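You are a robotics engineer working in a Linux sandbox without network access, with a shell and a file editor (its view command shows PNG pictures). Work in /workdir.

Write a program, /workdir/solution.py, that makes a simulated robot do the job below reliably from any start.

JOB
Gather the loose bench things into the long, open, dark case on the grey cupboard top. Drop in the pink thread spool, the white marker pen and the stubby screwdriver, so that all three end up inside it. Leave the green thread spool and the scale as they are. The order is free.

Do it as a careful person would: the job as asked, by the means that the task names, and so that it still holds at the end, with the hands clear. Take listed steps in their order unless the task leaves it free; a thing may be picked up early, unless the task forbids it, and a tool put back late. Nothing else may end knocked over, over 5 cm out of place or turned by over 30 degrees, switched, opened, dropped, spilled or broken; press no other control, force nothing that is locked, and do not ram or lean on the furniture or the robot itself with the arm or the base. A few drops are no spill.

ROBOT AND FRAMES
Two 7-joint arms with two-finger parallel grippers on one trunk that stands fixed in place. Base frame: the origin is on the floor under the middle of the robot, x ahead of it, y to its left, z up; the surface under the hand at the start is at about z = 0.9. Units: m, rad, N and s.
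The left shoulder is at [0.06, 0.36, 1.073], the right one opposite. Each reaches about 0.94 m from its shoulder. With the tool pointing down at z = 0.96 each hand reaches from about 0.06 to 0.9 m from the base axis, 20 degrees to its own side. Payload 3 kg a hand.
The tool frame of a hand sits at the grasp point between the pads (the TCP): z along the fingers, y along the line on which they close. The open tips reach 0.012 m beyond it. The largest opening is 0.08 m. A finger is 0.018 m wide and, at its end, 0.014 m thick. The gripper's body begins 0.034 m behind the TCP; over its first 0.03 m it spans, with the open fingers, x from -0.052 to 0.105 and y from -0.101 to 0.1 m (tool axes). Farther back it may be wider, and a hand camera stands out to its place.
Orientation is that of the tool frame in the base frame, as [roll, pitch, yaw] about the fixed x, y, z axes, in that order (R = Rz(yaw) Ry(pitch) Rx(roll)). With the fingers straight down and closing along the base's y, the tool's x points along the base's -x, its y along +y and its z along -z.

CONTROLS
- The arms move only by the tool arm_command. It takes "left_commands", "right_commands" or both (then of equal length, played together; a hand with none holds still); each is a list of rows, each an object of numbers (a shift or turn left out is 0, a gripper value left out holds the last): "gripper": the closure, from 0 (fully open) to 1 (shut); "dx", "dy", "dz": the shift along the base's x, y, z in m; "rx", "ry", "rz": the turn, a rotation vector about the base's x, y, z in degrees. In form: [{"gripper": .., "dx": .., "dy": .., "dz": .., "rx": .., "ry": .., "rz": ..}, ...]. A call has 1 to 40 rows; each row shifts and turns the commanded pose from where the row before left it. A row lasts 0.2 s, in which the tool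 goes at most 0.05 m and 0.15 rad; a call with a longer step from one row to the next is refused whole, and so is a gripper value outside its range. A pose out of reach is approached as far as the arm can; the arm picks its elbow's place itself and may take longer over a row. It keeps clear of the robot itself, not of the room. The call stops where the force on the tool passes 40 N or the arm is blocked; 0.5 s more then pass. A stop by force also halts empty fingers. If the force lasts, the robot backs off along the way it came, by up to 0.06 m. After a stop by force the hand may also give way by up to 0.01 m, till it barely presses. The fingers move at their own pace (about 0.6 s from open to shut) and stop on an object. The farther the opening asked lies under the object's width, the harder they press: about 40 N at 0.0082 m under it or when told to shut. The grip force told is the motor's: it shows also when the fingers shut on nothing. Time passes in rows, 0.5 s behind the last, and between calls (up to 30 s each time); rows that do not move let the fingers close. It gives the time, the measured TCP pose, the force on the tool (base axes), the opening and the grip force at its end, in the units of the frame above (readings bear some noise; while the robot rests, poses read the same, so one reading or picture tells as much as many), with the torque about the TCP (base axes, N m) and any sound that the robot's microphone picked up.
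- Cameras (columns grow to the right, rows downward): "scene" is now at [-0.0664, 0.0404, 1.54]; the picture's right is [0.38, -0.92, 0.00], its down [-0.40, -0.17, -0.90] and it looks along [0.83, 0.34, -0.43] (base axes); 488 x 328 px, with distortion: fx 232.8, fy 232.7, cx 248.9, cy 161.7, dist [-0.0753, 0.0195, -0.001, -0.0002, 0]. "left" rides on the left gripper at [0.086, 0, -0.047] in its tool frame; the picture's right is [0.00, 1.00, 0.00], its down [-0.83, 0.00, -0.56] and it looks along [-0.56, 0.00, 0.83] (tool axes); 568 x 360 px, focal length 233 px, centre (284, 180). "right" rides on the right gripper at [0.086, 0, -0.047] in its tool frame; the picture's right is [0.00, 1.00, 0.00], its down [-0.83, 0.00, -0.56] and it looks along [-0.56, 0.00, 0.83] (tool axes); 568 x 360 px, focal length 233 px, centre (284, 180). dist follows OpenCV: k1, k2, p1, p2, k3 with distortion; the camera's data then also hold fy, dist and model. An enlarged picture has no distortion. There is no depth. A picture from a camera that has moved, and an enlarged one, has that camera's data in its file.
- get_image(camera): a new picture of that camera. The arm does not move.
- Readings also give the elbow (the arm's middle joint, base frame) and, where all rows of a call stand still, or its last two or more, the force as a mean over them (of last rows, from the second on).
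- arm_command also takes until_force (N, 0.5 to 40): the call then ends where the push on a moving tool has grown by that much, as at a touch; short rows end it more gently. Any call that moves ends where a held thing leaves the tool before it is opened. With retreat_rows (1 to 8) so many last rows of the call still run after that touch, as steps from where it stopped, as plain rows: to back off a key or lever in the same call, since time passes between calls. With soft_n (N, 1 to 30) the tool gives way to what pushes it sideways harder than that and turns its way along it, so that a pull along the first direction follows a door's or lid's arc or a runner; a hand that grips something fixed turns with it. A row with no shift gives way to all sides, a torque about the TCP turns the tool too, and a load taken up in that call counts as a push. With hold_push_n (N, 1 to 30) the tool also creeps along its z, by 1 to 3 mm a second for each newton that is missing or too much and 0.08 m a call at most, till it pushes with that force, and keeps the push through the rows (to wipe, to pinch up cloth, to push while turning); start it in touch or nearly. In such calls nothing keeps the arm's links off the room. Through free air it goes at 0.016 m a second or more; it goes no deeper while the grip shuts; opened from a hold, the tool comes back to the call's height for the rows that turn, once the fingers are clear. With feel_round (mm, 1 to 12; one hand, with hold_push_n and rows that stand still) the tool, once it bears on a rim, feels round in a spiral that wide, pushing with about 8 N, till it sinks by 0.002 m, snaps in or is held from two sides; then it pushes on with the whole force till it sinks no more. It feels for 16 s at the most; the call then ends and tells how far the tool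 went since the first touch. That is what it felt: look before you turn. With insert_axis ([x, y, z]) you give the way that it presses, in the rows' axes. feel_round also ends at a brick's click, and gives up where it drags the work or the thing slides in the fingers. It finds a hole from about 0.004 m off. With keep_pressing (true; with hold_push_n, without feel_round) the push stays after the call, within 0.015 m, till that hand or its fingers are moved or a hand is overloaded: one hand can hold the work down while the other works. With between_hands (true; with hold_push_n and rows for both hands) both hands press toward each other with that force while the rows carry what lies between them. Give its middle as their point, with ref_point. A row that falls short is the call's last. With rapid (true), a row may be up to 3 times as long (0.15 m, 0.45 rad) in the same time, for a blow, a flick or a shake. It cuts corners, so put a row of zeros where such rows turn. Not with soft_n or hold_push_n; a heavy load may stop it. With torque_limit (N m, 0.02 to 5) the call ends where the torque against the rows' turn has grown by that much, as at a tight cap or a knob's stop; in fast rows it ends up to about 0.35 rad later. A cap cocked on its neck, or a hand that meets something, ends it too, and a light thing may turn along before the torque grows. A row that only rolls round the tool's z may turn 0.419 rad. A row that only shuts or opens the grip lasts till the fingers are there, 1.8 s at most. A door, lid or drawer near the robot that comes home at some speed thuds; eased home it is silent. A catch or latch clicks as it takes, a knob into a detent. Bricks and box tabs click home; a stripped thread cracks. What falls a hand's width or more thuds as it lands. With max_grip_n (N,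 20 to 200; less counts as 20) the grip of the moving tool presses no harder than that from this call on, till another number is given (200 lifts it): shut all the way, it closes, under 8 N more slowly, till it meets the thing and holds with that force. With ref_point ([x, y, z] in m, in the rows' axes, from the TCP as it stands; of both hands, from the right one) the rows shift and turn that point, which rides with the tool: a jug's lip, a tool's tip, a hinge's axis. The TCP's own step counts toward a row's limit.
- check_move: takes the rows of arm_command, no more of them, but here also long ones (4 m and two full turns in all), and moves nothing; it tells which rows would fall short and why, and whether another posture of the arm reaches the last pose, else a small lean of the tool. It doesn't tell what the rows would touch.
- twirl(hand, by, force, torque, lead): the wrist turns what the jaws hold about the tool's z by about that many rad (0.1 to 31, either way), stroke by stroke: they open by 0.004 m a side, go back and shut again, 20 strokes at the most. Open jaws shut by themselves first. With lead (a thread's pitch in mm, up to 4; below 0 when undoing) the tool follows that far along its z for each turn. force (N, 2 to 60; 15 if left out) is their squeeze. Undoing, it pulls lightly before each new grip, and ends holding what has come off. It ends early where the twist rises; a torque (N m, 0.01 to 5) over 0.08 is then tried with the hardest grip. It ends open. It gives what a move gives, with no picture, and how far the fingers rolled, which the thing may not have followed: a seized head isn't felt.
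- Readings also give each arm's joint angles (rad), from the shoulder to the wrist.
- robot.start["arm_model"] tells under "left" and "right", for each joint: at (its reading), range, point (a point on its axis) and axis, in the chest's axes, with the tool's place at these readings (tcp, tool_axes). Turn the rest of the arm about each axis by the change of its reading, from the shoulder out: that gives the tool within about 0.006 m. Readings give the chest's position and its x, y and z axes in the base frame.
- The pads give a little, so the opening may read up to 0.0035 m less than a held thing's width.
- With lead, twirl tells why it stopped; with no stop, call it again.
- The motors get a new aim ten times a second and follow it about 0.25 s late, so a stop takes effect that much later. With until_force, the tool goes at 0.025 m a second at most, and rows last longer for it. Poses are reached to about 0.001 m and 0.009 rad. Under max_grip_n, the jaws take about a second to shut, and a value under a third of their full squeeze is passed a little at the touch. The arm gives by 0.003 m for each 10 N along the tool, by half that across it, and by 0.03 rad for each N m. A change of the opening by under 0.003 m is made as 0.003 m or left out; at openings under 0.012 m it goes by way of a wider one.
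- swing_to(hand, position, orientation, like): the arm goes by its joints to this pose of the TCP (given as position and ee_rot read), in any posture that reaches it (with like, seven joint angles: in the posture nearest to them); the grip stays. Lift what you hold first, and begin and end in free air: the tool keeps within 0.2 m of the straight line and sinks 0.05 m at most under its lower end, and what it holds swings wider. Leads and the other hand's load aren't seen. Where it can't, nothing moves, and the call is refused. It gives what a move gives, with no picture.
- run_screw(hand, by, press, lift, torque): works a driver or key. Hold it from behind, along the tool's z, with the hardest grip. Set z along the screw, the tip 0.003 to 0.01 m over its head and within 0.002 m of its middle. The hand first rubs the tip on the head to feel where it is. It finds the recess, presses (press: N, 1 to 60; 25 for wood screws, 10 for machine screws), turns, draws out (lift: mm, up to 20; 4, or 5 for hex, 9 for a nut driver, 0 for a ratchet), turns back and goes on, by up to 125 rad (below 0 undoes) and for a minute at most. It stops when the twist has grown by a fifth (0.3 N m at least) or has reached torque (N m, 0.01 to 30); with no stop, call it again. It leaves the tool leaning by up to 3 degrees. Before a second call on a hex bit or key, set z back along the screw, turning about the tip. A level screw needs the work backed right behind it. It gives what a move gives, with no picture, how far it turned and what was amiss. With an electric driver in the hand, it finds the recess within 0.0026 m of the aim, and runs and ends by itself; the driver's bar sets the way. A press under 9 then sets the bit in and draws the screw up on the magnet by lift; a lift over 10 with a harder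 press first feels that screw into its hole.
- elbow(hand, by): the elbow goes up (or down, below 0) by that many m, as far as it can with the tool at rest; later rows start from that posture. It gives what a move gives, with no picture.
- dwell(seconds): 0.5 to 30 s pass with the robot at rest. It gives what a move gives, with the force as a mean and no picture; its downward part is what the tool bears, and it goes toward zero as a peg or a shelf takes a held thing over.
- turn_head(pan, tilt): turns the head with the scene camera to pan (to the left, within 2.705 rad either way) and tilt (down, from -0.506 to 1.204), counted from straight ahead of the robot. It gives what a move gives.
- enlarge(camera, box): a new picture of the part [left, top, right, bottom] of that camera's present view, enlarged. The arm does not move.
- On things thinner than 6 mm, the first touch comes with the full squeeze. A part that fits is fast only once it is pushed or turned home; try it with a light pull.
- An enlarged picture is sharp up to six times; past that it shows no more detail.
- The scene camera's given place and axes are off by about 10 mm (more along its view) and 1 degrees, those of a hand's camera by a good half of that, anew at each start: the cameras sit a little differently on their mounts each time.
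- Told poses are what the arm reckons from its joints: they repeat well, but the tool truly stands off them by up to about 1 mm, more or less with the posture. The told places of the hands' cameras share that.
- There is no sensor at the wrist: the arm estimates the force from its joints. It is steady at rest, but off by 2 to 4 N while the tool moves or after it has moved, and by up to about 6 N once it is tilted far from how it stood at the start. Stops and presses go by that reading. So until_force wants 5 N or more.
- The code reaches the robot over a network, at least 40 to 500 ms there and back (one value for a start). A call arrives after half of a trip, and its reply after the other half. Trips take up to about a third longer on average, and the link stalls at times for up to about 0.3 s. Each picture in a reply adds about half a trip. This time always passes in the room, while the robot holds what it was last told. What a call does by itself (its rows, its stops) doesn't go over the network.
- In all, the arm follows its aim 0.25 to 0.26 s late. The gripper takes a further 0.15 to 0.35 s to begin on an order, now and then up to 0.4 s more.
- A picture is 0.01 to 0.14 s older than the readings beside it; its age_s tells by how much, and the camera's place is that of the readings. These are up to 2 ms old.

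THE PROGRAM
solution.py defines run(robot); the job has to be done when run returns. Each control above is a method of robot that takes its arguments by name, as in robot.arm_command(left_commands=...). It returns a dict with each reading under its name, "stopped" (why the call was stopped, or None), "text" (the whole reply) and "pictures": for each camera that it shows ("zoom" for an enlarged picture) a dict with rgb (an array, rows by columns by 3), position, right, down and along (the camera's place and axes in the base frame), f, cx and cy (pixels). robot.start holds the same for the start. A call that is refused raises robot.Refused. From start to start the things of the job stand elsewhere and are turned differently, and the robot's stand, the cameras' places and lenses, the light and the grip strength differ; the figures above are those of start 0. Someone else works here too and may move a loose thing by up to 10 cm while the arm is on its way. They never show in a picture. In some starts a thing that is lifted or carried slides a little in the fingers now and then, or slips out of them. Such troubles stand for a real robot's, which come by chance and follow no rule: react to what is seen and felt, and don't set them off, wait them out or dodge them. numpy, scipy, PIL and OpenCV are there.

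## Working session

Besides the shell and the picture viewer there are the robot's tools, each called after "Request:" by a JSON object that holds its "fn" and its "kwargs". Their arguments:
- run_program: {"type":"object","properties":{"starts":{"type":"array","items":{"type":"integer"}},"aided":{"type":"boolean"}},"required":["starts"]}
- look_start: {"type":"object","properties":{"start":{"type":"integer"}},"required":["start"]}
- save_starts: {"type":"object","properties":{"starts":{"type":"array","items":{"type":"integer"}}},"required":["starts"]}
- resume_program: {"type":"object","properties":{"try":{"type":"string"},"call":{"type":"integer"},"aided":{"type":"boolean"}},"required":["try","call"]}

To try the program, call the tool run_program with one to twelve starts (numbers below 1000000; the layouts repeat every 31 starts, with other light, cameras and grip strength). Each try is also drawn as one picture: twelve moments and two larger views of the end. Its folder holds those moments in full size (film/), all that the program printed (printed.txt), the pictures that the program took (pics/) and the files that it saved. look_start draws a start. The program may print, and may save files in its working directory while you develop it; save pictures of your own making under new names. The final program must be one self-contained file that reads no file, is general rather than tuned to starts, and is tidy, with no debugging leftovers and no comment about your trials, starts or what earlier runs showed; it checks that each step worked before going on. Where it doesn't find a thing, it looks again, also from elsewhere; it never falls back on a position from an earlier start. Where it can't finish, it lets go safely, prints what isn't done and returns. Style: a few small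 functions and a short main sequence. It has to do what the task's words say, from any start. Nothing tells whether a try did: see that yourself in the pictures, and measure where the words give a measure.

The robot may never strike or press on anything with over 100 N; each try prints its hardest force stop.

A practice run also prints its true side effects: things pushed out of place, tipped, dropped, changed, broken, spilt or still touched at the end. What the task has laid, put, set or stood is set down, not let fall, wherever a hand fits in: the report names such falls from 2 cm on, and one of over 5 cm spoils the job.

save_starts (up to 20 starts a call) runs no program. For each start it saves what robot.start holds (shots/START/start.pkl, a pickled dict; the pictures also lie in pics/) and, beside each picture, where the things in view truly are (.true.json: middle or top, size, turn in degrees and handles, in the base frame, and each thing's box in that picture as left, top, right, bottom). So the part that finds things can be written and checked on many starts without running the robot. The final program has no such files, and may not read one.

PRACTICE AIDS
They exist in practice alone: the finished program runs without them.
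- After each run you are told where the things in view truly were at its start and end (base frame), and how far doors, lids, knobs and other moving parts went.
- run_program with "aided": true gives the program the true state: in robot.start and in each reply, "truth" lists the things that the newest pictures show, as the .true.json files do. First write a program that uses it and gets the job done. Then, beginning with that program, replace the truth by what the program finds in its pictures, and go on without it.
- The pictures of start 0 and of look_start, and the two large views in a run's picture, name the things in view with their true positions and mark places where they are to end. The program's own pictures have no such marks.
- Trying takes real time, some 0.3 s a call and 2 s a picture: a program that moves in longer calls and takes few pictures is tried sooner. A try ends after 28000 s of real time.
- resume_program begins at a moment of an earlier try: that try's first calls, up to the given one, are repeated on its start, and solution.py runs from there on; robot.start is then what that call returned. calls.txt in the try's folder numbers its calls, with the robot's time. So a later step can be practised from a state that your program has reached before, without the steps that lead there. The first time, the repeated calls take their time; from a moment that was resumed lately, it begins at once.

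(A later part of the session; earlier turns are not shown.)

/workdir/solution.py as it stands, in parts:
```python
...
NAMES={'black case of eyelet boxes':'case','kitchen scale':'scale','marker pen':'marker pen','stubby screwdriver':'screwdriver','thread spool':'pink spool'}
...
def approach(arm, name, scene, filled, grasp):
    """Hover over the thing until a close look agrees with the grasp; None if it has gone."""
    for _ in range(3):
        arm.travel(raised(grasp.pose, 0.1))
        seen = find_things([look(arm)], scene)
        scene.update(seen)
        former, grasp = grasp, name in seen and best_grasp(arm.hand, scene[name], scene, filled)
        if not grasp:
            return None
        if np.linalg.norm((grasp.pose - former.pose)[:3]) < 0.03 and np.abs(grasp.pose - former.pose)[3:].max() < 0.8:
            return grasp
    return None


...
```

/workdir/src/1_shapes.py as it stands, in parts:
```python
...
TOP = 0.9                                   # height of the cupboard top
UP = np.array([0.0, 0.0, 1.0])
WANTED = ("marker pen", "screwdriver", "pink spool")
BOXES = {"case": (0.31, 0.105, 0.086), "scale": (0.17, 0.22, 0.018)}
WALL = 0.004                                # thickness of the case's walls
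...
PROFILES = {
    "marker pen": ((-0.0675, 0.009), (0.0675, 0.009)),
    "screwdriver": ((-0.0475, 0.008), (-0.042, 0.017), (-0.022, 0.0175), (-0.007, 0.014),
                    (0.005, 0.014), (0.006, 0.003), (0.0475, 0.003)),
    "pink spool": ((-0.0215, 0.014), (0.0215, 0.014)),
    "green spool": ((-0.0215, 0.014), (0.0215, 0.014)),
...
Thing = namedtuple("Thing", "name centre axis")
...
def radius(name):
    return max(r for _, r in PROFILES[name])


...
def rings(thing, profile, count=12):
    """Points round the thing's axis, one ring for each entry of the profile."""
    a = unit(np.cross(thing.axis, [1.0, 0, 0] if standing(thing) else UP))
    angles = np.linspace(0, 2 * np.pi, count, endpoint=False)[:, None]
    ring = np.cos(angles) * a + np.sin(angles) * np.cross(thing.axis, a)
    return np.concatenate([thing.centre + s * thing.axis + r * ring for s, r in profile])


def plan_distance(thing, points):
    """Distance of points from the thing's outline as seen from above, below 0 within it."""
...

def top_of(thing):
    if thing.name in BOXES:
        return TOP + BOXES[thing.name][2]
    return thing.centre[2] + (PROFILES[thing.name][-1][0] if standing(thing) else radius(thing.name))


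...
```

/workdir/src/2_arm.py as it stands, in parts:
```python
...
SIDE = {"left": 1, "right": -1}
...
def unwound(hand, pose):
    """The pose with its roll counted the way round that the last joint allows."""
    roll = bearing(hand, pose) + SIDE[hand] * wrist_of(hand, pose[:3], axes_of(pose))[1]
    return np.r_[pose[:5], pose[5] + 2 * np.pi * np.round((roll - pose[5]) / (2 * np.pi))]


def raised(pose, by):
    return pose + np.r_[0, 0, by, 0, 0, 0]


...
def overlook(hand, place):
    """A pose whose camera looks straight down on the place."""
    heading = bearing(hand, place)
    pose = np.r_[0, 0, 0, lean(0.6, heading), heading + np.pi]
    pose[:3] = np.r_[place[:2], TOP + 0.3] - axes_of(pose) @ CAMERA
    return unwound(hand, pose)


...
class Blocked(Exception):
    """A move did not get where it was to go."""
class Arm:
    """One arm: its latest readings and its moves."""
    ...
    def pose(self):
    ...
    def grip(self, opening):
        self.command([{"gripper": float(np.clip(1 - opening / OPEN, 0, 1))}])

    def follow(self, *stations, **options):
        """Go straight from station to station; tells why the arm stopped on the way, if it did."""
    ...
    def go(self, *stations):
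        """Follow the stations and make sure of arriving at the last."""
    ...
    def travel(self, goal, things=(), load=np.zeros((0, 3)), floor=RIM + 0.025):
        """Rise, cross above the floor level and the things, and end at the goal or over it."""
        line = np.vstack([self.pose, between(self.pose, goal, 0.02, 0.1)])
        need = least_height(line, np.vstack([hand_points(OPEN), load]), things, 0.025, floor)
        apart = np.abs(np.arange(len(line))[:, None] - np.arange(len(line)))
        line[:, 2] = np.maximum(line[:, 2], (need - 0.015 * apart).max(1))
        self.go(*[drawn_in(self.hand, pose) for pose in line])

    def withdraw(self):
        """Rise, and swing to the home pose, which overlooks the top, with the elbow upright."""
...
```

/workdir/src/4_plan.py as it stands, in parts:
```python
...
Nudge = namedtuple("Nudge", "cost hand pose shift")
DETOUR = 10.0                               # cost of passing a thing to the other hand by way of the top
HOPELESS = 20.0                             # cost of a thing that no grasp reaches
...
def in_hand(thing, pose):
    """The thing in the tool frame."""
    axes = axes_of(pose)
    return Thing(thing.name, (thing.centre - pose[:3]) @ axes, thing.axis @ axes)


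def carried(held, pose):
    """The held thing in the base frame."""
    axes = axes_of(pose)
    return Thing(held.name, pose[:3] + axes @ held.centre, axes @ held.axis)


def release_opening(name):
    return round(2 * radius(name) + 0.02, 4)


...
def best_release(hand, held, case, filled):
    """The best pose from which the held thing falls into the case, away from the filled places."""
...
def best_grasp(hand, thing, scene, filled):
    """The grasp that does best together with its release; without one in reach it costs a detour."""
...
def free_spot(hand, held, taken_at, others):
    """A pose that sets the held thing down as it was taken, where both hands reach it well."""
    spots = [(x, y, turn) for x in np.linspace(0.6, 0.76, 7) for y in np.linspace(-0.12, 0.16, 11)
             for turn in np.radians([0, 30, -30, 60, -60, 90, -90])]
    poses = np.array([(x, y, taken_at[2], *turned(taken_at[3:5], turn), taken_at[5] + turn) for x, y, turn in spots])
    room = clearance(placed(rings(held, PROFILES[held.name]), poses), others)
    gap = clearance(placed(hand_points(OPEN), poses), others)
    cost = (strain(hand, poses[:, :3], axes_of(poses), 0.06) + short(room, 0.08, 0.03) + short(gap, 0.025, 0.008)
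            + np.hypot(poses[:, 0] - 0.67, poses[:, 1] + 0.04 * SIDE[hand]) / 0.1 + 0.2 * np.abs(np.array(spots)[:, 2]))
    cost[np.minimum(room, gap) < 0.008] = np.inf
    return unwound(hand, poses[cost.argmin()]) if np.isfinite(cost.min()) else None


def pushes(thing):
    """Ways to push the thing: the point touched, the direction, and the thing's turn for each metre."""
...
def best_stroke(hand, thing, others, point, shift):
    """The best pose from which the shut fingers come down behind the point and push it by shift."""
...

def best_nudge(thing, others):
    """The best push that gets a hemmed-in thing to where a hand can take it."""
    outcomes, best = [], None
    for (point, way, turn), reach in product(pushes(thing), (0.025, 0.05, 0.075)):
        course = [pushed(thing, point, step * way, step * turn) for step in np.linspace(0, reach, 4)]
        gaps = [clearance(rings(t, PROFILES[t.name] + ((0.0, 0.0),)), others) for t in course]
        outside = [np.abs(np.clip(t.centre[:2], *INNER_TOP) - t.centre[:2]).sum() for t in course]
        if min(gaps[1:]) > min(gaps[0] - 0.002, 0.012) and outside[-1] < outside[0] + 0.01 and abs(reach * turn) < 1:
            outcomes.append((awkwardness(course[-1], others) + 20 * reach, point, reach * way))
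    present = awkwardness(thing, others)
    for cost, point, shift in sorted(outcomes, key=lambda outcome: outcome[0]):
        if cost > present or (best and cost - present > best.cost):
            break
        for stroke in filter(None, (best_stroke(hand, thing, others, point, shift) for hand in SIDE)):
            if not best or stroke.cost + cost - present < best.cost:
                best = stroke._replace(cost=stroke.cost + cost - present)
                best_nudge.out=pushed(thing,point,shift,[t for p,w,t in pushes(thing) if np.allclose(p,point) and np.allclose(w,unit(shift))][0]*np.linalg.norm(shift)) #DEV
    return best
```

```bash
cd /workdir; sed -i 's/^DETOUR = 10.0/DETOUR = 8.0 /' src/4_plan.py
cat > src/5_main.py <<'E'
# ---------------------------------------------------------------- the job

ROUNDS = 18                                 # attempts for all three things together
TIGHT = 12.0                                # a grasp that costs more waits for a push
LOOKOUTS = ((0.62, 0.2), (0.62, -0.25), (0.92, 0.25), (0.92, -0.25))


def others_than(name, scene):
    return [thing for thing in scene.values() if thing.name != name]


def holds(arm, name):
    return 0.9 * radius(name) < arm.width < 2 * radius(name) + 0.008


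def survey(arms, packed):
    """Find the things from the home poses; for any that is missing, look into the case and from elsewhere."""
    for arm in arms.values():
        arm.withdraw()
    views = [look(arm) for arm in arms.values()]
    scene = find_things(views)
    for place in ([scene["case"].centre] if "case" in scene else []) + [np.array(place) for place in LOOKOUTS]:
        if set(NAMES) <= set(scene) | packed:
            break
        arm = arms["left" if place[1] > 0 else "right"]
        with suppress(Blocked):
            arm.travel(overlook(arm.hand, place))
        views.append(look(arm))
        arm.withdraw()
        scene = find_things(views)
        if "case" in scene:
            packed |= contents(views[-1], scene["case"])
    packed -= set(scene)
    return scene


def approach(arm, name, scene, filled, grasp):
    """Hover over the thing until a close look agrees with the grasp; None if it has gone."""
    for _ in range(3):
        arm.travel(raised(grasp.pose, 0.1))
        if not refresh(look(arm), scene, name):
            return None
        former, grasp = grasp, best_grasp(arm.hand, scene[name], scene, filled)
        if not grasp or grasp.cost > max(TIGHT, former.cost) + 3:
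            return None
        if np.linalg.norm((grasp.pose - former.pose)[:3]) < 0.03 and np.abs(grasp.pose - former.pose)[3:].max() < 0.8:
            return grasp
    return None


def pick_up(arm, thing, scene, grasp):
    """Come down on the thing and grip it, checking on the way that it stays where it was."""
    arm.grip(grasp.opening)
    arm.travel(raised(grasp.pose, 0.05), floor=TOP + 0.045)
    if not in_place(look(arm), thing, scene) or arm.follow(grasp.pose, until_force=9):
        return False
    if not in_place(look(arm), thing, scene):
        return False
    arm.grip(0.0)
    if not holds(arm, thing.name):
        arm.grip(grasp.opening)
    return holds(arm, thing.name)


def drop_in(arm, held, scene, filled):
    """Carry the held thing over the case, look at the case again, and let go low inside it."""
    load = rings(held, PROFILES[held.name])
    for _ in range(2):
        release = best_release(arm.hand, held, scene["case"], filled)
        if not release:
            raise Blocked(f"the {arm.hand} arm cannot bring the {held.name} to the case")
        arm.travel(raised(release.pose, 0.05), others_than(held.name, scene), load, TOP + 0.05)
        former = scene["case"]
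        if not refresh(look(arm, load), scene, "case"):
            raise Blocked("the case is not where it was")
        if displacement(former, scene["case"]) < 0.005:
            break
    arm.go(raised(release.pose, 0.025))
    if arm.follow(release.pose, until_force=9) and arm.pose[2] > release.pose[2] + 0.008:
        raise Blocked(f"the {held.name} met something over the case")
    arm.grip(release_opening(held.name))
    filled.append(carried(held, arm.pose).centre)
    arm.travel(raised(release.pose, 0.06))
    return contents(look(arm), scene["case"])


def set_down(arm, held, scene, taken_at):
    """Put the held thing down on a free spot, or else where it was taken."""
    others = others_than(held.name, scene)
    for spot in (free_spot(arm.hand, held, taken_at, others), taken_at):
        with suppress(Blocked):
            arm.travel(raised(spot, 0.03), others, rings(held, PROFILES[held.name]), TOP + 0.025)
            arm.follow(spot, until_force=7)
            break
    arm.grip(release_opening(held.name))


def fetch(arm, name, scene, filled, grasp):
    """Bring one thing into the case; tells which things were then seen inside."""
    grasp = approach(arm, name, scene, filled, grasp)
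    if not grasp or not pick_up(arm, scene[name], scene, grasp):
        raise Blocked(f"the {name} was not taken")
    held = in_hand(scene[name], arm.pose)
    try:
        return drop_in(arm, held, scene, filled)
    finally:
        if holds(arm, name):
            set_down(arm, held, scene, grasp.pose)


def push_free(arms, name, scene):
    """Push a hemmed-in thing into the open, after a close look at it; False if no push helps."""
    nudge = best_nudge(scene[name], others_than(name, scene))
    if not nudge:
        return False
    arm = arms[nudge.hand]
    arm.travel(raised(nudge.pose, 0.12))
    if refresh(look(arm), scene, name) and (nudge := best_nudge(scene[name], others_than(name, scene), [arm.hand])):
        arm.grip(0.0)
        arm.travel(raised(nudge.pose, 0.04), others_than(name, scene), floor=TOP + 0.04)
        if not arm.follow(nudge.pose, until_force=9):
            arm.follow(nudge.pose + nudge.shift, until_force=9)
    return True


def advance(arms, scene, packed, filled):
    """Take the next step with one of the things that still lie outside; False if there is none to take."""
    todo = [name for name in WANTED if name in scene and "case" in scene]
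    options = [(grasp, name) for name in todo for hand in SIDE if (grasp := best_grasp(hand, scene[name], scene, filled))]
    grasp, name = min(options, key=lambda option: option[0].cost + 0.7 * WANTED.index(option[1]), default=(None, None))
    if (not grasp or grasp.cost > TIGHT) and any(push_free(arms, other, scene) for other in todo):
        return True
    if grasp:
        packed |= fetch(arms[grasp.hand], name, scene, filled, grasp)
    return bool(grasp)


def run(robot):
    arms = {hand: Arm(robot, hand) for hand in SIDE}
    packed, filled = set(), []
    for attempt in range(ROUNDS + 1):
        try:
            scene = survey(arms, packed)
            if attempt == ROUNDS or not advance(arms, scene, packed, filled):
                break
        except Blocked as why:
            print(f"Looking again: {why}.")
    missing = [name for name in WANTED if name not in packed]
    print(f"Not done: not seen in the case: {', '.join(missing)}." if missing else "All three things are in the case.")
E
python3 - <<'E'
p='src/4_plan.py'; s=open(p).read()
s=s.replace("def best_nudge(thing, others):","def best_nudge(thing, others, hands=tuple(SIDE)):").replace("(best_stroke(hand, thing, others, point, shift) for hand in SIDE)","(best_stroke(hand, thing, others, point, shift) for hand in hands)")
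s=s.replace("return unwound(hand, poses[cost.argmin()]) if np.isfinite(cost.min()) else None\n\n\ndef pushes","return unwound(hand, poses[cost.argmin()]) if np.isfinite(cost.min()) else taken_at\n\n\ndef pushes")
open(p,'w').write(s)
p='src/1_shapes.py'; s=open(p).read()
s=s.replace('''BOXES = {''','''NAMES = ("case", "scale", "screwdriver", "green spool", "pink spool", "marker pen")
BOXES = {''',1)
s=s.replace('''def top_of(thing):''','''def displacement(thing, other):
    """How far the ends of a thing lie from those of the other, whichever way round."""
    half = BOXES[thing.name][0] / 2 if thing.name in BOXES else PROFILES[thing.name][-1][0]
    return np.linalg.norm(thing.centre - other.centre) + half * np.linalg.norm(np.cross(thing.axis, other.axis))


def top_of(thing):''')
open(p,'w').write(s)
E
cat > dev/truth_eyes.py <<'E'
import pickle,sys
np.set_printoptions(precision=3,suppress=True,linewidth=200)
TN={'black case of eyelet boxes':'case','kitchen scale':'scale','marker pen':'marker pen','stubby screwdriver':'screwdriver','thread spool':'pink spool'}
LOG=[]; LAST={}
def look(arm,load=None):
    r=arm.robot.get_image(camera=arm.hand)
    LOG.append(dict(hand=arm.hand,pic=r['pictures'][arm.hand],truth=r['truth'],load=load,by=sys._getframe(1).f_code.co_name,reply={k:v for k,v in arm.reply.items() if k not in('pictures','truth','text')}))
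    pickle.dump(LOG,open('log.pkl','wb'))
    return r['truth']
def everything(views):
    S={}
    for t in sum(views,[]):
        if t['name'] not in TN: continue
        n=TN[t['name']]; a=np.radians(t['yaw'])
        if n=='pink spool' and t['yaw']==0 and t['centre'][0]>0.8: n='green spool'
        S[n]=Thing(n,np.array(t['centre']),UP if 'spool' in n and t['tilt']<45 else np.array([np.cos(a),np.sin(a),0]))
    for n,t in S.items():
        if n not in WANTED and n in LAST and displacement(t,LAST[n])>0.005: print('MOVED',n,t.centre-LAST[n].centre)
        LAST[n]=t
    return S
def find_things(views):
    S=everything(views)
    S.setdefault('green spool',Thing('green spool',np.array([1.1,-0.5,0.92]),UP))
    return {n:t for n,t in S.items() if n not in WANTED or plan_distance(LAST['case'],t.centre)>0}
def refresh(view,scene,name):
    S=everything([view]); scene.update({n:t for n,t in S.items() if n in scene and (name!='case' or n=='case')})
    return name in S or name=='case'
def in_place(view,thing,scene):
    t=everything([view]).get(thing.name,thing)
    if displacement(t,thing)>0.008: print('moved',thing.name,t.centre-thing.centre)
    return displacement(t,thing)<0.008
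def contents(view,case):
    S=everything([view])
    return {n for n in WANTED if n in S and plan_distance(case,S[n].centre)<0 and (n!='screwdriver' or sys._getframe(1).f_code.co_name=='survey')}


E
cat src/1_shapes.py src/2_arm.py dev/truth_eyes.py src/4_plan.py src/5_main.py | grep -v '#DEV' > solution.py; python3 -m py_compile solution.py; wc -l solution.py
```

```text
728 solution.py
```

Request:
{"fn": "run_program", "kwargs": {"starts": [27,17,4,7], "aided": true}}

```text
start 27: the program ran to its end; ended at 372 s after 143 calls; force stops 0; side effects: none; picture: runs/007_start27/film.png
truly, at the start (base frame, m): thread spool middle [0.599, 0.083, 0.921], turned 107.0 degrees; black case of eyelet boxes middle [0.818, 0.185, 0.943], turned 72.0 degrees; marker pen middle [0.67, 0.09, 0.909], turned 99.0 degrees; stubby screwdriver middle [0.547, -0.061, 0.916], turned -65.0 degrees; kitchen scale middle [0.67, -0.28, 0.909], turned -90.0 degrees; kitchen scale tare button middle [0.584, -0.335, 0.919], slid to -0.0 (shut 0.0, open 0.002); thread spool middle [0.81, -0.2, 0.921], turned 0.0 degrees
truly, at the end (base frame, m): thread spool middle [0.836, 0.187, 0.918], turned 166.0 degrees; black case of eyelet boxes middle [0.818, 0.185, 0.943], turned 72.0 degrees; marker pen middle [0.823, 0.259, 0.914], turned 51.0 degrees; stubby screwdriver middle [0.819, 0.094, 0.918], turned -111.0 degrees
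truly, parts that move: kitchen scale tare button slides from 0 (shut) to 2 (open) mm: -0 at the start, -0 to -0 on the way, -0 at the end; packing cupboard door turns from 0 (shut) to 108 (open) degrees: 0 at the start, 0 to 0 on the way, 0 at the end
All three things are in the case.

start 17: the program ran to its end; ended at 274 s after 118 calls; force stops 0; side effects: none; picture: runs/007_start17/film.png
truly, at the start (base frame, m): thread spool middle [0.737, -0.04, 0.921], turned 92.0 degrees; black case of eyelet boxes middle [0.935, 0.13, 0.943], turned 24.0 degrees; marker pen middle [0.663, -0.161, 0.909], turned 7.0 degrees; stubby screwdriver middle [0.577, -0.077, 0.916], turned 99.0 degrees; kitchen scale tare button middle [0.584, -0.335, 0.919], slid to -0.0 (shut 0.0, open 0.002); kitchen scale middle [0.67, -0.28, 0.909], turned -90.0 degrees
truly, at the end (base frame, m): black case of eyelet boxes middle [0.935, 0.13, 0.943], turned 24.0 degrees; marker pen middle [0.915, 0.12, 0.913], turned 20.0 degrees; stubby screwdriver middle [0.844, 0.126, 0.914], turned -161.0 degrees
truly, parts that move: kitchen scale tare button slides from 0 (shut) to 2 (open) mm: -0 at the start, -0 to -0 on the way, -0 at the end; packing cupboard door turns from 0 (shut) to 108 (open) degrees: 0 at the start, 0 to 0 on the way, 0 at the end
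All three things are in the case.

start 4: the program ran to its end; ended at 468 s after 177 calls; force stops 0; side effects: none; picture: runs/007_start4/film.png
truly, at the start (base frame, m): thread spool middle [0.867, -0.214, 0.921], turned -58.0 degrees; black case of eyelet boxes middle [0.98, 0.165, 0.943], turned -163.0 degrees; marker pen middle [0.634, 0.127, 0.909], turned -126.0 degrees; stubby screwdriver middle [0.716, -0.067, 0.916], turned -162.0 degrees; kitchen scale tare button middle [0.634, -0.385, 0.919], slid to -0.0 (shut 0.0, open 0.002); kitchen scale middle [0.72, -0.33, 0.909], turned -90.0 degrees
truly, at the end (base frame, m): black case of eyelet boxes middle [0.98, 0.165, 0.943], turned -163.0 degrees; marker pen middle [0.936, 0.148, 0.913], turned 6.0 degrees; stubby screwdriver middle [0.899, 0.169, 0.916], turned -166.0 degrees
truly, parts that move: kitchen scale tare button slides from 0 (shut) to 2 (open) mm: -0 at the start, -0 to -0 on the way, -0 at the end; packing cupboard door turns from 0 (shut) to 108 (open) degrees: 0 at the start, 0 to 0 on the way, 0 at the end
Looking again: the left arm fell short: stopped in row 15 (left hand): the held thing left the tool; the commanded pose is now the measured one.
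Looking again: the right arm cannot bring the pink spool to the case.
All three things are in the case.

start 7: the program ran to its end; ended at 172 s after 83 calls; force stops 0; side effects: none; picture: runs/007_start7/film.png
truly, at the start (base frame, m): thread spool middle [0.907, -0.193, 0.921], turned 90.0 degrees; black case of eyelet boxes middle [0.893, -0.095, 0.943], turned 175.0 degrees; marker pen middle [0.595, -0.045, 0.909], turned -84.0 degrees; stubby screwdriver middle [0.712, 0.251, 0.916], turned 50.0 degrees; kitchen scale tare button middle [0.584, -0.335, 0.919], slid to -0.0 (shut 0.0, open 0.002); kitchen scale middle [0.67, -0.28, 0.909], turned -90.0 degrees
truly, at the end (base frame, m): thread spool middle [0.932, -0.099, 0.918], turned -147.0 degrees; black case of eyelet boxes middle [0.893, -0.095, 0.943], turned 175.0 degrees; marker pen middle [0.856, -0.095, 0.914], turned 148.0 degrees
truly, parts that move: kitchen scale tare button slides from 0 (shut) to 2 (open) mm: -0 at the start, -0 to -0 on the way, -0 at the end; packing cupboard door turns from 0 (shut) to 108 (open) degrees: 0 at the start, 0 to 0 on the way, 0 at the end
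All three things are in the case.
```

Request:
{"fn": "run_program", "kwargs": {"starts": [31,32,33,34,36,37,39,40,41,42,43,44], "aided": true}}

```text
start 31: the program ran to its end; ended at 352 s after 142 calls; force stops 0; side effects: none; picture: runs/008_start31/film.png
truly, at the start (base frame, m): thread spool middle [0.608, 0.0, 0.921], turned -39.0 degrees; black case of eyelet boxes middle [0.942, 0.127, 0.943], turned 123.0 degrees; marker pen middle [0.684, 0.297, 0.909], turned 140.0 degrees; stubby screwdriver middle [0.769, 0.044, 0.916], turned 72.0 degrees; kitchen scale tare button middle [0.634, -0.285, 0.919], slid to -0.0 (shut 0.0, open 0.002); kitchen scale middle [0.72, -0.23, 0.909], turned -90.0 degrees
truly, at the end (base frame, m): black case of eyelet boxes middle [0.942, 0.127, 0.943], turned 123.0 degrees
truly, parts that move: kitchen scale tare button slides from 0 (shut) to 2 (open) mm: -0 at the start, -0 to -0 on the way, -0 at the end; packing cupboard door turns from 0 (shut) to 108 (open) degrees: 0 at the start, 0 to 0 on the way, 0 at the end
moved pink spool [0.015 0.093 0.   ]
Looking again: the pink spool was not taken.
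All three things are in the case.

start 32: the program ran to its end; ended at 338 s after 143 calls; force stops 0; side effects: none; picture: runs/008_start32/film.png
truly, at the start (base frame, m): thread spool middle [0.696, 0.02, 0.921], turned -121.0 degrees; black case of eyelet boxes middle [0.965, 0.132, 0.943], turned 79.0 degrees; marker pen middle [0.544, 0.25, 0.909], turned -171.0 degrees; stubby screwdriver middle [0.772, 0.209, 0.916], turned -73.0 degrees; kitchen scale tare button middle [0.584, -0.285, 0.919], slid to -0.0 (shut 0.0, open 0.002); kitchen scale middle [0.67, -0.23, 0.909], turned -90.0 degrees
truly, at the end (base frame, m): black case of eyelet boxes middle [0.965, 0.132, 0.943], turned 79.0 degrees; marker pen middle [1.01, 0.158, 0.913], turned -103.0 degrees
truly, parts that move: kitchen scale tare button slides from 0 (shut) to 2 (open) mm: -0 at the start, -0 to -0 on the way, -0 at the end
Looking again: the left arm fell short: stopped in row 8 (left hand): the held thing left the tool; the commanded pose is now the measured one.
All three things are in the case.

start 33: the program ran to its end; ended at 283 s after 117 calls; force stops 0; side effects: none; picture: runs/008_start33/film.png
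truly, at the start (base frame, m): thread spool middle [0.584, -0.175, 0.921], turned -13.0 degrees; black case of eyelet boxes middle [0.915, 0.119, 0.943], turned 127.0 degrees; marker pen middle [0.697, 0.073, 0.909], turned -154.0 degrees; stubby screwdriver middle [0.656, 0.197, 0.916], turned 92.0 degrees; kitchen scale middle [0.72, -0.33, 0.909], turned -90.0 degrees; kitchen scale tare button middle [0.634, -0.385, 0.919], slid to -0.0 (shut 0.0, open 0.002); thread spool middle [0.91, -0.097, 0.921], turned 0.0 degrees
truly, at the end (base frame, m): black case of eyelet boxes middle [0.915, 0.119, 0.943], turned 127.0 degrees
truly, parts that move: kitchen scale tare button slides from 0 (shut) to 2 (open) mm: -0 at the start, -0 to -0 on the way, -0 at the end; packing cupboard door turns from 0 (shut) to 108 (open) degrees: 0 at the start, 0 to 0 on the way, 0 at the end
All three things are in the case.

start 34: the program ran to its end; ended at 324 s after 137 calls; force stops 0; side effects: none; picture: runs/008_start34/film.png
truly, at the start (base frame, m): thread spool middle [0.518, 0.194, 0.921], turned -158.0 degrees; black case of eyelet boxes middle [0.848, 0.19, 0.943], turned 87.0 degrees; marker pen middle [0.663, 0.172, 0.909], turned -163.0 degrees; stubby screwdriver middle [0.535, 0.307, 0.916], turned 157.0 degrees; kitchen scale middle [0.67, -0.23, 0.909], turned -90.0 degrees; kitchen scale tare button middle [0.584, -0.285, 0.919], slid to -0.0 (shut 0.0, open 0.002); thread spool middle [0.86, 0.002, 0.921], turned 0.0 degrees
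truly, at the end (base frame, m): black case of eyelet boxes middle [0.848, 0.19, 0.943], turned 87.0 degrees; stubby screwdriver middle [0.87, 0.292, 0.92], turned 83.0 degrees
truly, parts that move: kitchen scale tare button slides from 0 (shut) to 2 (open) mm: -0 at the start, -0 to -0 on the way, -0 at the end; packing cupboard door turns from 0 (shut) to 108 (open) degrees: 0 at the start, 0 to 0 on the way, 0 at the end
moved pink spool [-0.008 -0.063  0.   ]
Looking again: the pink spool was not taken.
All three things are in the case.

start 36: the program ran to its end; ended at 379 s after 140 calls; force stops 0; side effects: none; picture: runs/008_start36/film.png
truly, at the start (base frame, m): thread spool middle [0.557, -0.021, 0.921], turned -143.0 degrees; black case of eyelet boxes middle [0.832, 0.113, 0.943], turned -93.0 degrees; marker pen middle [0.643, -0.078, 0.909], turned 92.0 degrees; stubby screwdriver middle [0.563, 0.182, 0.916], turned 129.0 degrees; kitchen scale tare button middle [0.584, -0.335, 0.919], slid to -0.0 (shut 0.0, open 0.002); kitchen scale middle [0.67, -0.28, 0.909], turned -90.0 degrees
truly, at the end (base frame, m): black case of eyelet boxes middle [0.832, 0.113, 0.943], turned -93.0 degrees; stubby screwdriver middle [0.84, 0.24, 0.913], turned 158.0 degrees
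truly, parts that move: kitchen scale tare button slides from 0 (shut) to 2 (open) mm: -0 at the start, -0 to -0 on the way, -0 at the end; packing cupboard door turns from 0 (shut) to 108 (open) degrees: 0 at the start, 0 to 0 on the way, 0 at the end
moved marker pen [0.036 0.035 0.   ]
Looking again: the marker pen was not taken.
All three things are in the case.

start 37: the program ran to its end; ended at 226 s after 99 calls; force stops 0; side effects: none; picture: runs/008_start37/film.png
truly, at the start (base frame, m): thread spool middle [0.528, 0.1, 0.921], turned -39.0 degrees; black case of eyelet boxes middle [0.868, 0.124, 0.943], turned -135.0 degrees; marker pen middle [0.65, 0.142, 0.909], turned -63.0 degrees; stubby screwdriver middle [0.668, 0.32, 0.916], turned -110.0 degrees; kitchen scale tare button middle [0.584, -0.285, 0.919], slid to -0.0 (shut 0.0, open 0.002); kitchen scale middle [0.67, -0.23, 0.909], turned -90.0 degrees
truly, at the end (base frame, m): thread spool middle [0.905, 0.191, 0.918], turned -50.0 degrees; black case of eyelet boxes middle [0.868, 0.123, 0.943], turned -135.0 degrees; marker pen middle [0.831, 0.09, 0.913], turned 48.0 degrees; stubby screwdriver middle [0.818, 0.033, 0.918], turned -135.0 degrees
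truly, parts that move: kitchen scale tare button slides from 0 (shut) to 2 (open) mm: -0 at the start, -0 to -0 on the way, -0 at the end; packing cupboard door turns from 0 (shut) to 108 (open) degrees: 0 at the start, 0 to 0 on the way, 0 at the end
moved marker pen [ 0.066  0.058 -0.001]
Looking again: the marker pen was not taken.
All three things are in the case.

start 39: the program ran to its end; ended at 166 s after 84 calls; force stops 0; side effects: none; picture: runs/008_start39/film.png
truly, at the start (base frame, m): thread spool middle [0.718, 0.019, 0.921], turned -167.0 degrees; black case of eyelet boxes middle [0.85, -0.124, 0.943], turned 178.0 degrees; marker pen middle [0.708, 0.127, 0.909], turned -82.0 degrees; stubby screwdriver middle [0.766, 0.27, 0.916], turned -72.0 degrees; kitchen scale tare button middle [0.584, -0.335, 0.919], slid to -0.0 (shut 0.0, open 0.002); kitchen scale middle [0.67, -0.28, 0.909], turned -90.0 degrees
truly, at the end (base frame, m): black case of eyelet boxes middle [0.85, -0.125, 0.943], turned 178.0 degrees; marker pen middle [0.824, -0.116, 0.914], turned 155.0 degrees; stubby screwdriver middle [0.773, -0.137, 0.918], turned 150.0 degrees
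truly, parts that move: kitchen scale tare button slides from 0 (shut) to 2 (open) mm: -0 at the start, -0 to -0 on the way, -0 at the end
All three things are in the case.

start 40: the program ran to its end; ended at 280 s after 117 calls; force stops 0; side effects: none; picture: runs/008_start40/film.png
truly, at the start (base frame, m): thread spool middle [0.691, -0.142, 0.921], turned 166.0 degrees; black case of eyelet boxes middle [0.825, 0.158, 0.943], turned 75.0 degrees; marker pen middle [0.644, 0.042, 0.909], turned 10.0 degrees; stubby screwdriver middle [0.633, 0.211, 0.916], turned 83.0 degrees; kitchen scale tare button middle [0.634, -0.335, 0.919], slid to -0.0 (shut 0.0, open 0.002); kitchen scale middle [0.72, -0.28, 0.909], turned -90.0 degrees; thread spool middle [0.859, -0.2, 0.921], turned 0.0 degrees
truly, at the end (base frame, m): thread spool middle [0.843, 0.277, 0.918], turned 72.0 degrees; black case of eyelet boxes middle [0.826, 0.158, 0.943], turned 76.0 degrees; marker pen middle [0.857, 0.172, 0.912], turned -116.0 degrees; stubby screwdriver middle [0.81, 0.056, 0.917], turned -140.0 degrees
truly, parts that move: kitchen scale tare button slides from 0 (shut) to 2 (open) mm: -0 at the start, -0 to -0 on the way, -0 at the end; packing cupboard door turns from 0 (shut) to 108 (open) degrees: 0 at the start, 0 to 0 on the way, 0 at the end
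All three things are in the case.

start 41: the program ran to its end; ended at 360 s after 140 calls; force stops 0; side effects: none; picture: runs/008_start41/film.png
truly, at the start (base frame, m): thread spool middle [0.555, 0.051, 0.921], turned 132.0 degrees; black case of eyelet boxes middle [0.943, 0.047, 0.943], turned -93.0 degrees; marker pen middle [0.567, -0.029, 0.909], turned -163.0 degrees; stubby screwdriver middle [0.698, -0.103, 0.916], turned -25.0 degrees; kitchen scale tare button middle [0.584, -0.335, 0.919], slid to -0.0 (shut 0.0, open 0.002); kitchen scale middle [0.67, -0.28, 0.909], turned -90.0 degrees; thread spool middle [0.86, -0.229, 0.921], turned 0.0 degrees
truly, at the end (base frame, m): black case of eyelet boxes middle [0.948, 0.045, 0.943], turned -91.0 degrees
truly, parts that move: kitchen scale tare button slides from 0 (shut) to 2 (open) mm: -0 at the start, -0 to -0 on the way, -0 at the end; packing cupboard door turns from 0 (shut) to 108 (open) degrees: 0 at the start, 0 to 0 on the way, 0 at the end
moved screwdriver [ 0.047 -0.046  0.   ]
Looking again: the screwdriver was not taken.
MOVED case [ 0.005 -0.002  0.   ]
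All three things are in the case.

start 42: the program ran to its end; ended at 294 s after 117 calls; force stops 0; side effects: none; picture: runs/008_start42/film.png
truly, at the start (base frame, m): thread spool middle [0.834, -0.194, 0.921], turned 92.0 degrees; black case of eyelet boxes middle [0.921, 0.113, 0.943], turned -125.0 degrees; marker pen middle [0.642, 0.251, 0.909], turned -39.0 degrees; stubby screwdriver middle [0.609, -0.079, 0.916], turned 112.0 degrees; kitchen scale middle [0.67, -0.28, 0.909], turned -90.0 degrees; kitchen scale tare button middle [0.584, -0.335, 0.919], slid to -0.0 (shut 0.0, open 0.002); thread spool middle [0.906, -0.2, 0.921], turned 0.0 degrees
truly, at the end (base frame, m): black case of eyelet boxes middle [0.921, 0.113, 0.943], turned -125.0 degrees; marker pen middle [0.914, 0.064, 0.912], turned 54.0 degrees; stubby screwdriver middle [0.873, 0.09, 0.913], turned -121.0 degrees
truly, parts that move: kitchen scale tare button slides from 0 (shut) to 2 (open) mm: -0 at the start, -0 to -0 on the way, -0 at the end; packing cupboard door turns from 0 (shut) to 108 (open) degrees: 0 at the start, 0 to 0 on the way, 0 at the end
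All three things are in the case.

start 43: the program ran to its end; ended at 308 s after 116 calls; force stops 0; side effects: none; picture: runs/008_start43/film.png
truly, at the start (base frame, m): thread spool middle [0.669, -0.047, 0.921], turned -5.0 degrees; black case of eyelet boxes middle [0.891, 0.177, 0.943], turned 131.0 degrees; marker pen middle [0.559, 0.06, 0.909], turned 34.0 degrees; stubby screwdriver middle [0.631, 0.218, 0.916], turned 15.0 degrees; kitchen scale middle [0.67, -0.28, 0.909], turned -90.0 degrees; kitchen scale tare button middle [0.584, -0.335, 0.919], slid to -0.0 (shut 0.0, open 0.002); thread spool middle [0.86, -0.144, 0.921], turned 0.0 degrees
truly, at the end (base frame, m): black case of eyelet boxes middle [0.891, 0.177, 0.943], turned 131.0 degrees; marker pen middle [0.893, 0.229, 0.913], turned -52.0 degrees
truly, parts that move: kitchen scale tare button slides from 0 (shut) to 2 (open) mm: -0 at the start, -0 to -0 on the way, -0 at the end; packing cupboard door turns from 0 (shut) to 108 (open) degrees: 0 at the start, 0 to 0 on the way, 0 at the end
All three things are in the case.

start 44: the program ran to its end; ended at 300 s after 119 calls; force stops 0; side effects: none; picture: runs/008_start44/film.png
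truly, at the start (base frame, m): thread spool middle [0.741, -0.089, 0.921], turned 48.0 degrees; black case of eyelet boxes middle [0.958, 0.113, 0.943], turned -59.0 degrees; marker pen middle [0.528, -0.096, 0.909], turned 163.0 degrees; stubby screwdriver middle [0.635, 0.126, 0.916], turned -90.0 degrees; kitchen scale tare button middle [0.584, -0.335, 0.919], slid to -0.0 (shut 0.0, open 0.002); kitchen scale middle [0.67, -0.28, 0.909], turned -90.0 degrees
truly, at the end (base frame, m): black case of eyelet boxes middle [0.959, 0.114, 0.943], turned -60.0 degrees
truly, parts that move: kitchen scale tare button slides from 0 (shut) to 2 (open) mm: -0 at the start, -0 to -0 on the way, -0 at the end; packing cupboard door turns from 0 (shut) to 108 (open) degrees: 0 at the start, 0 to 0 on the way, 0 at the end
All three things are in the case.
```

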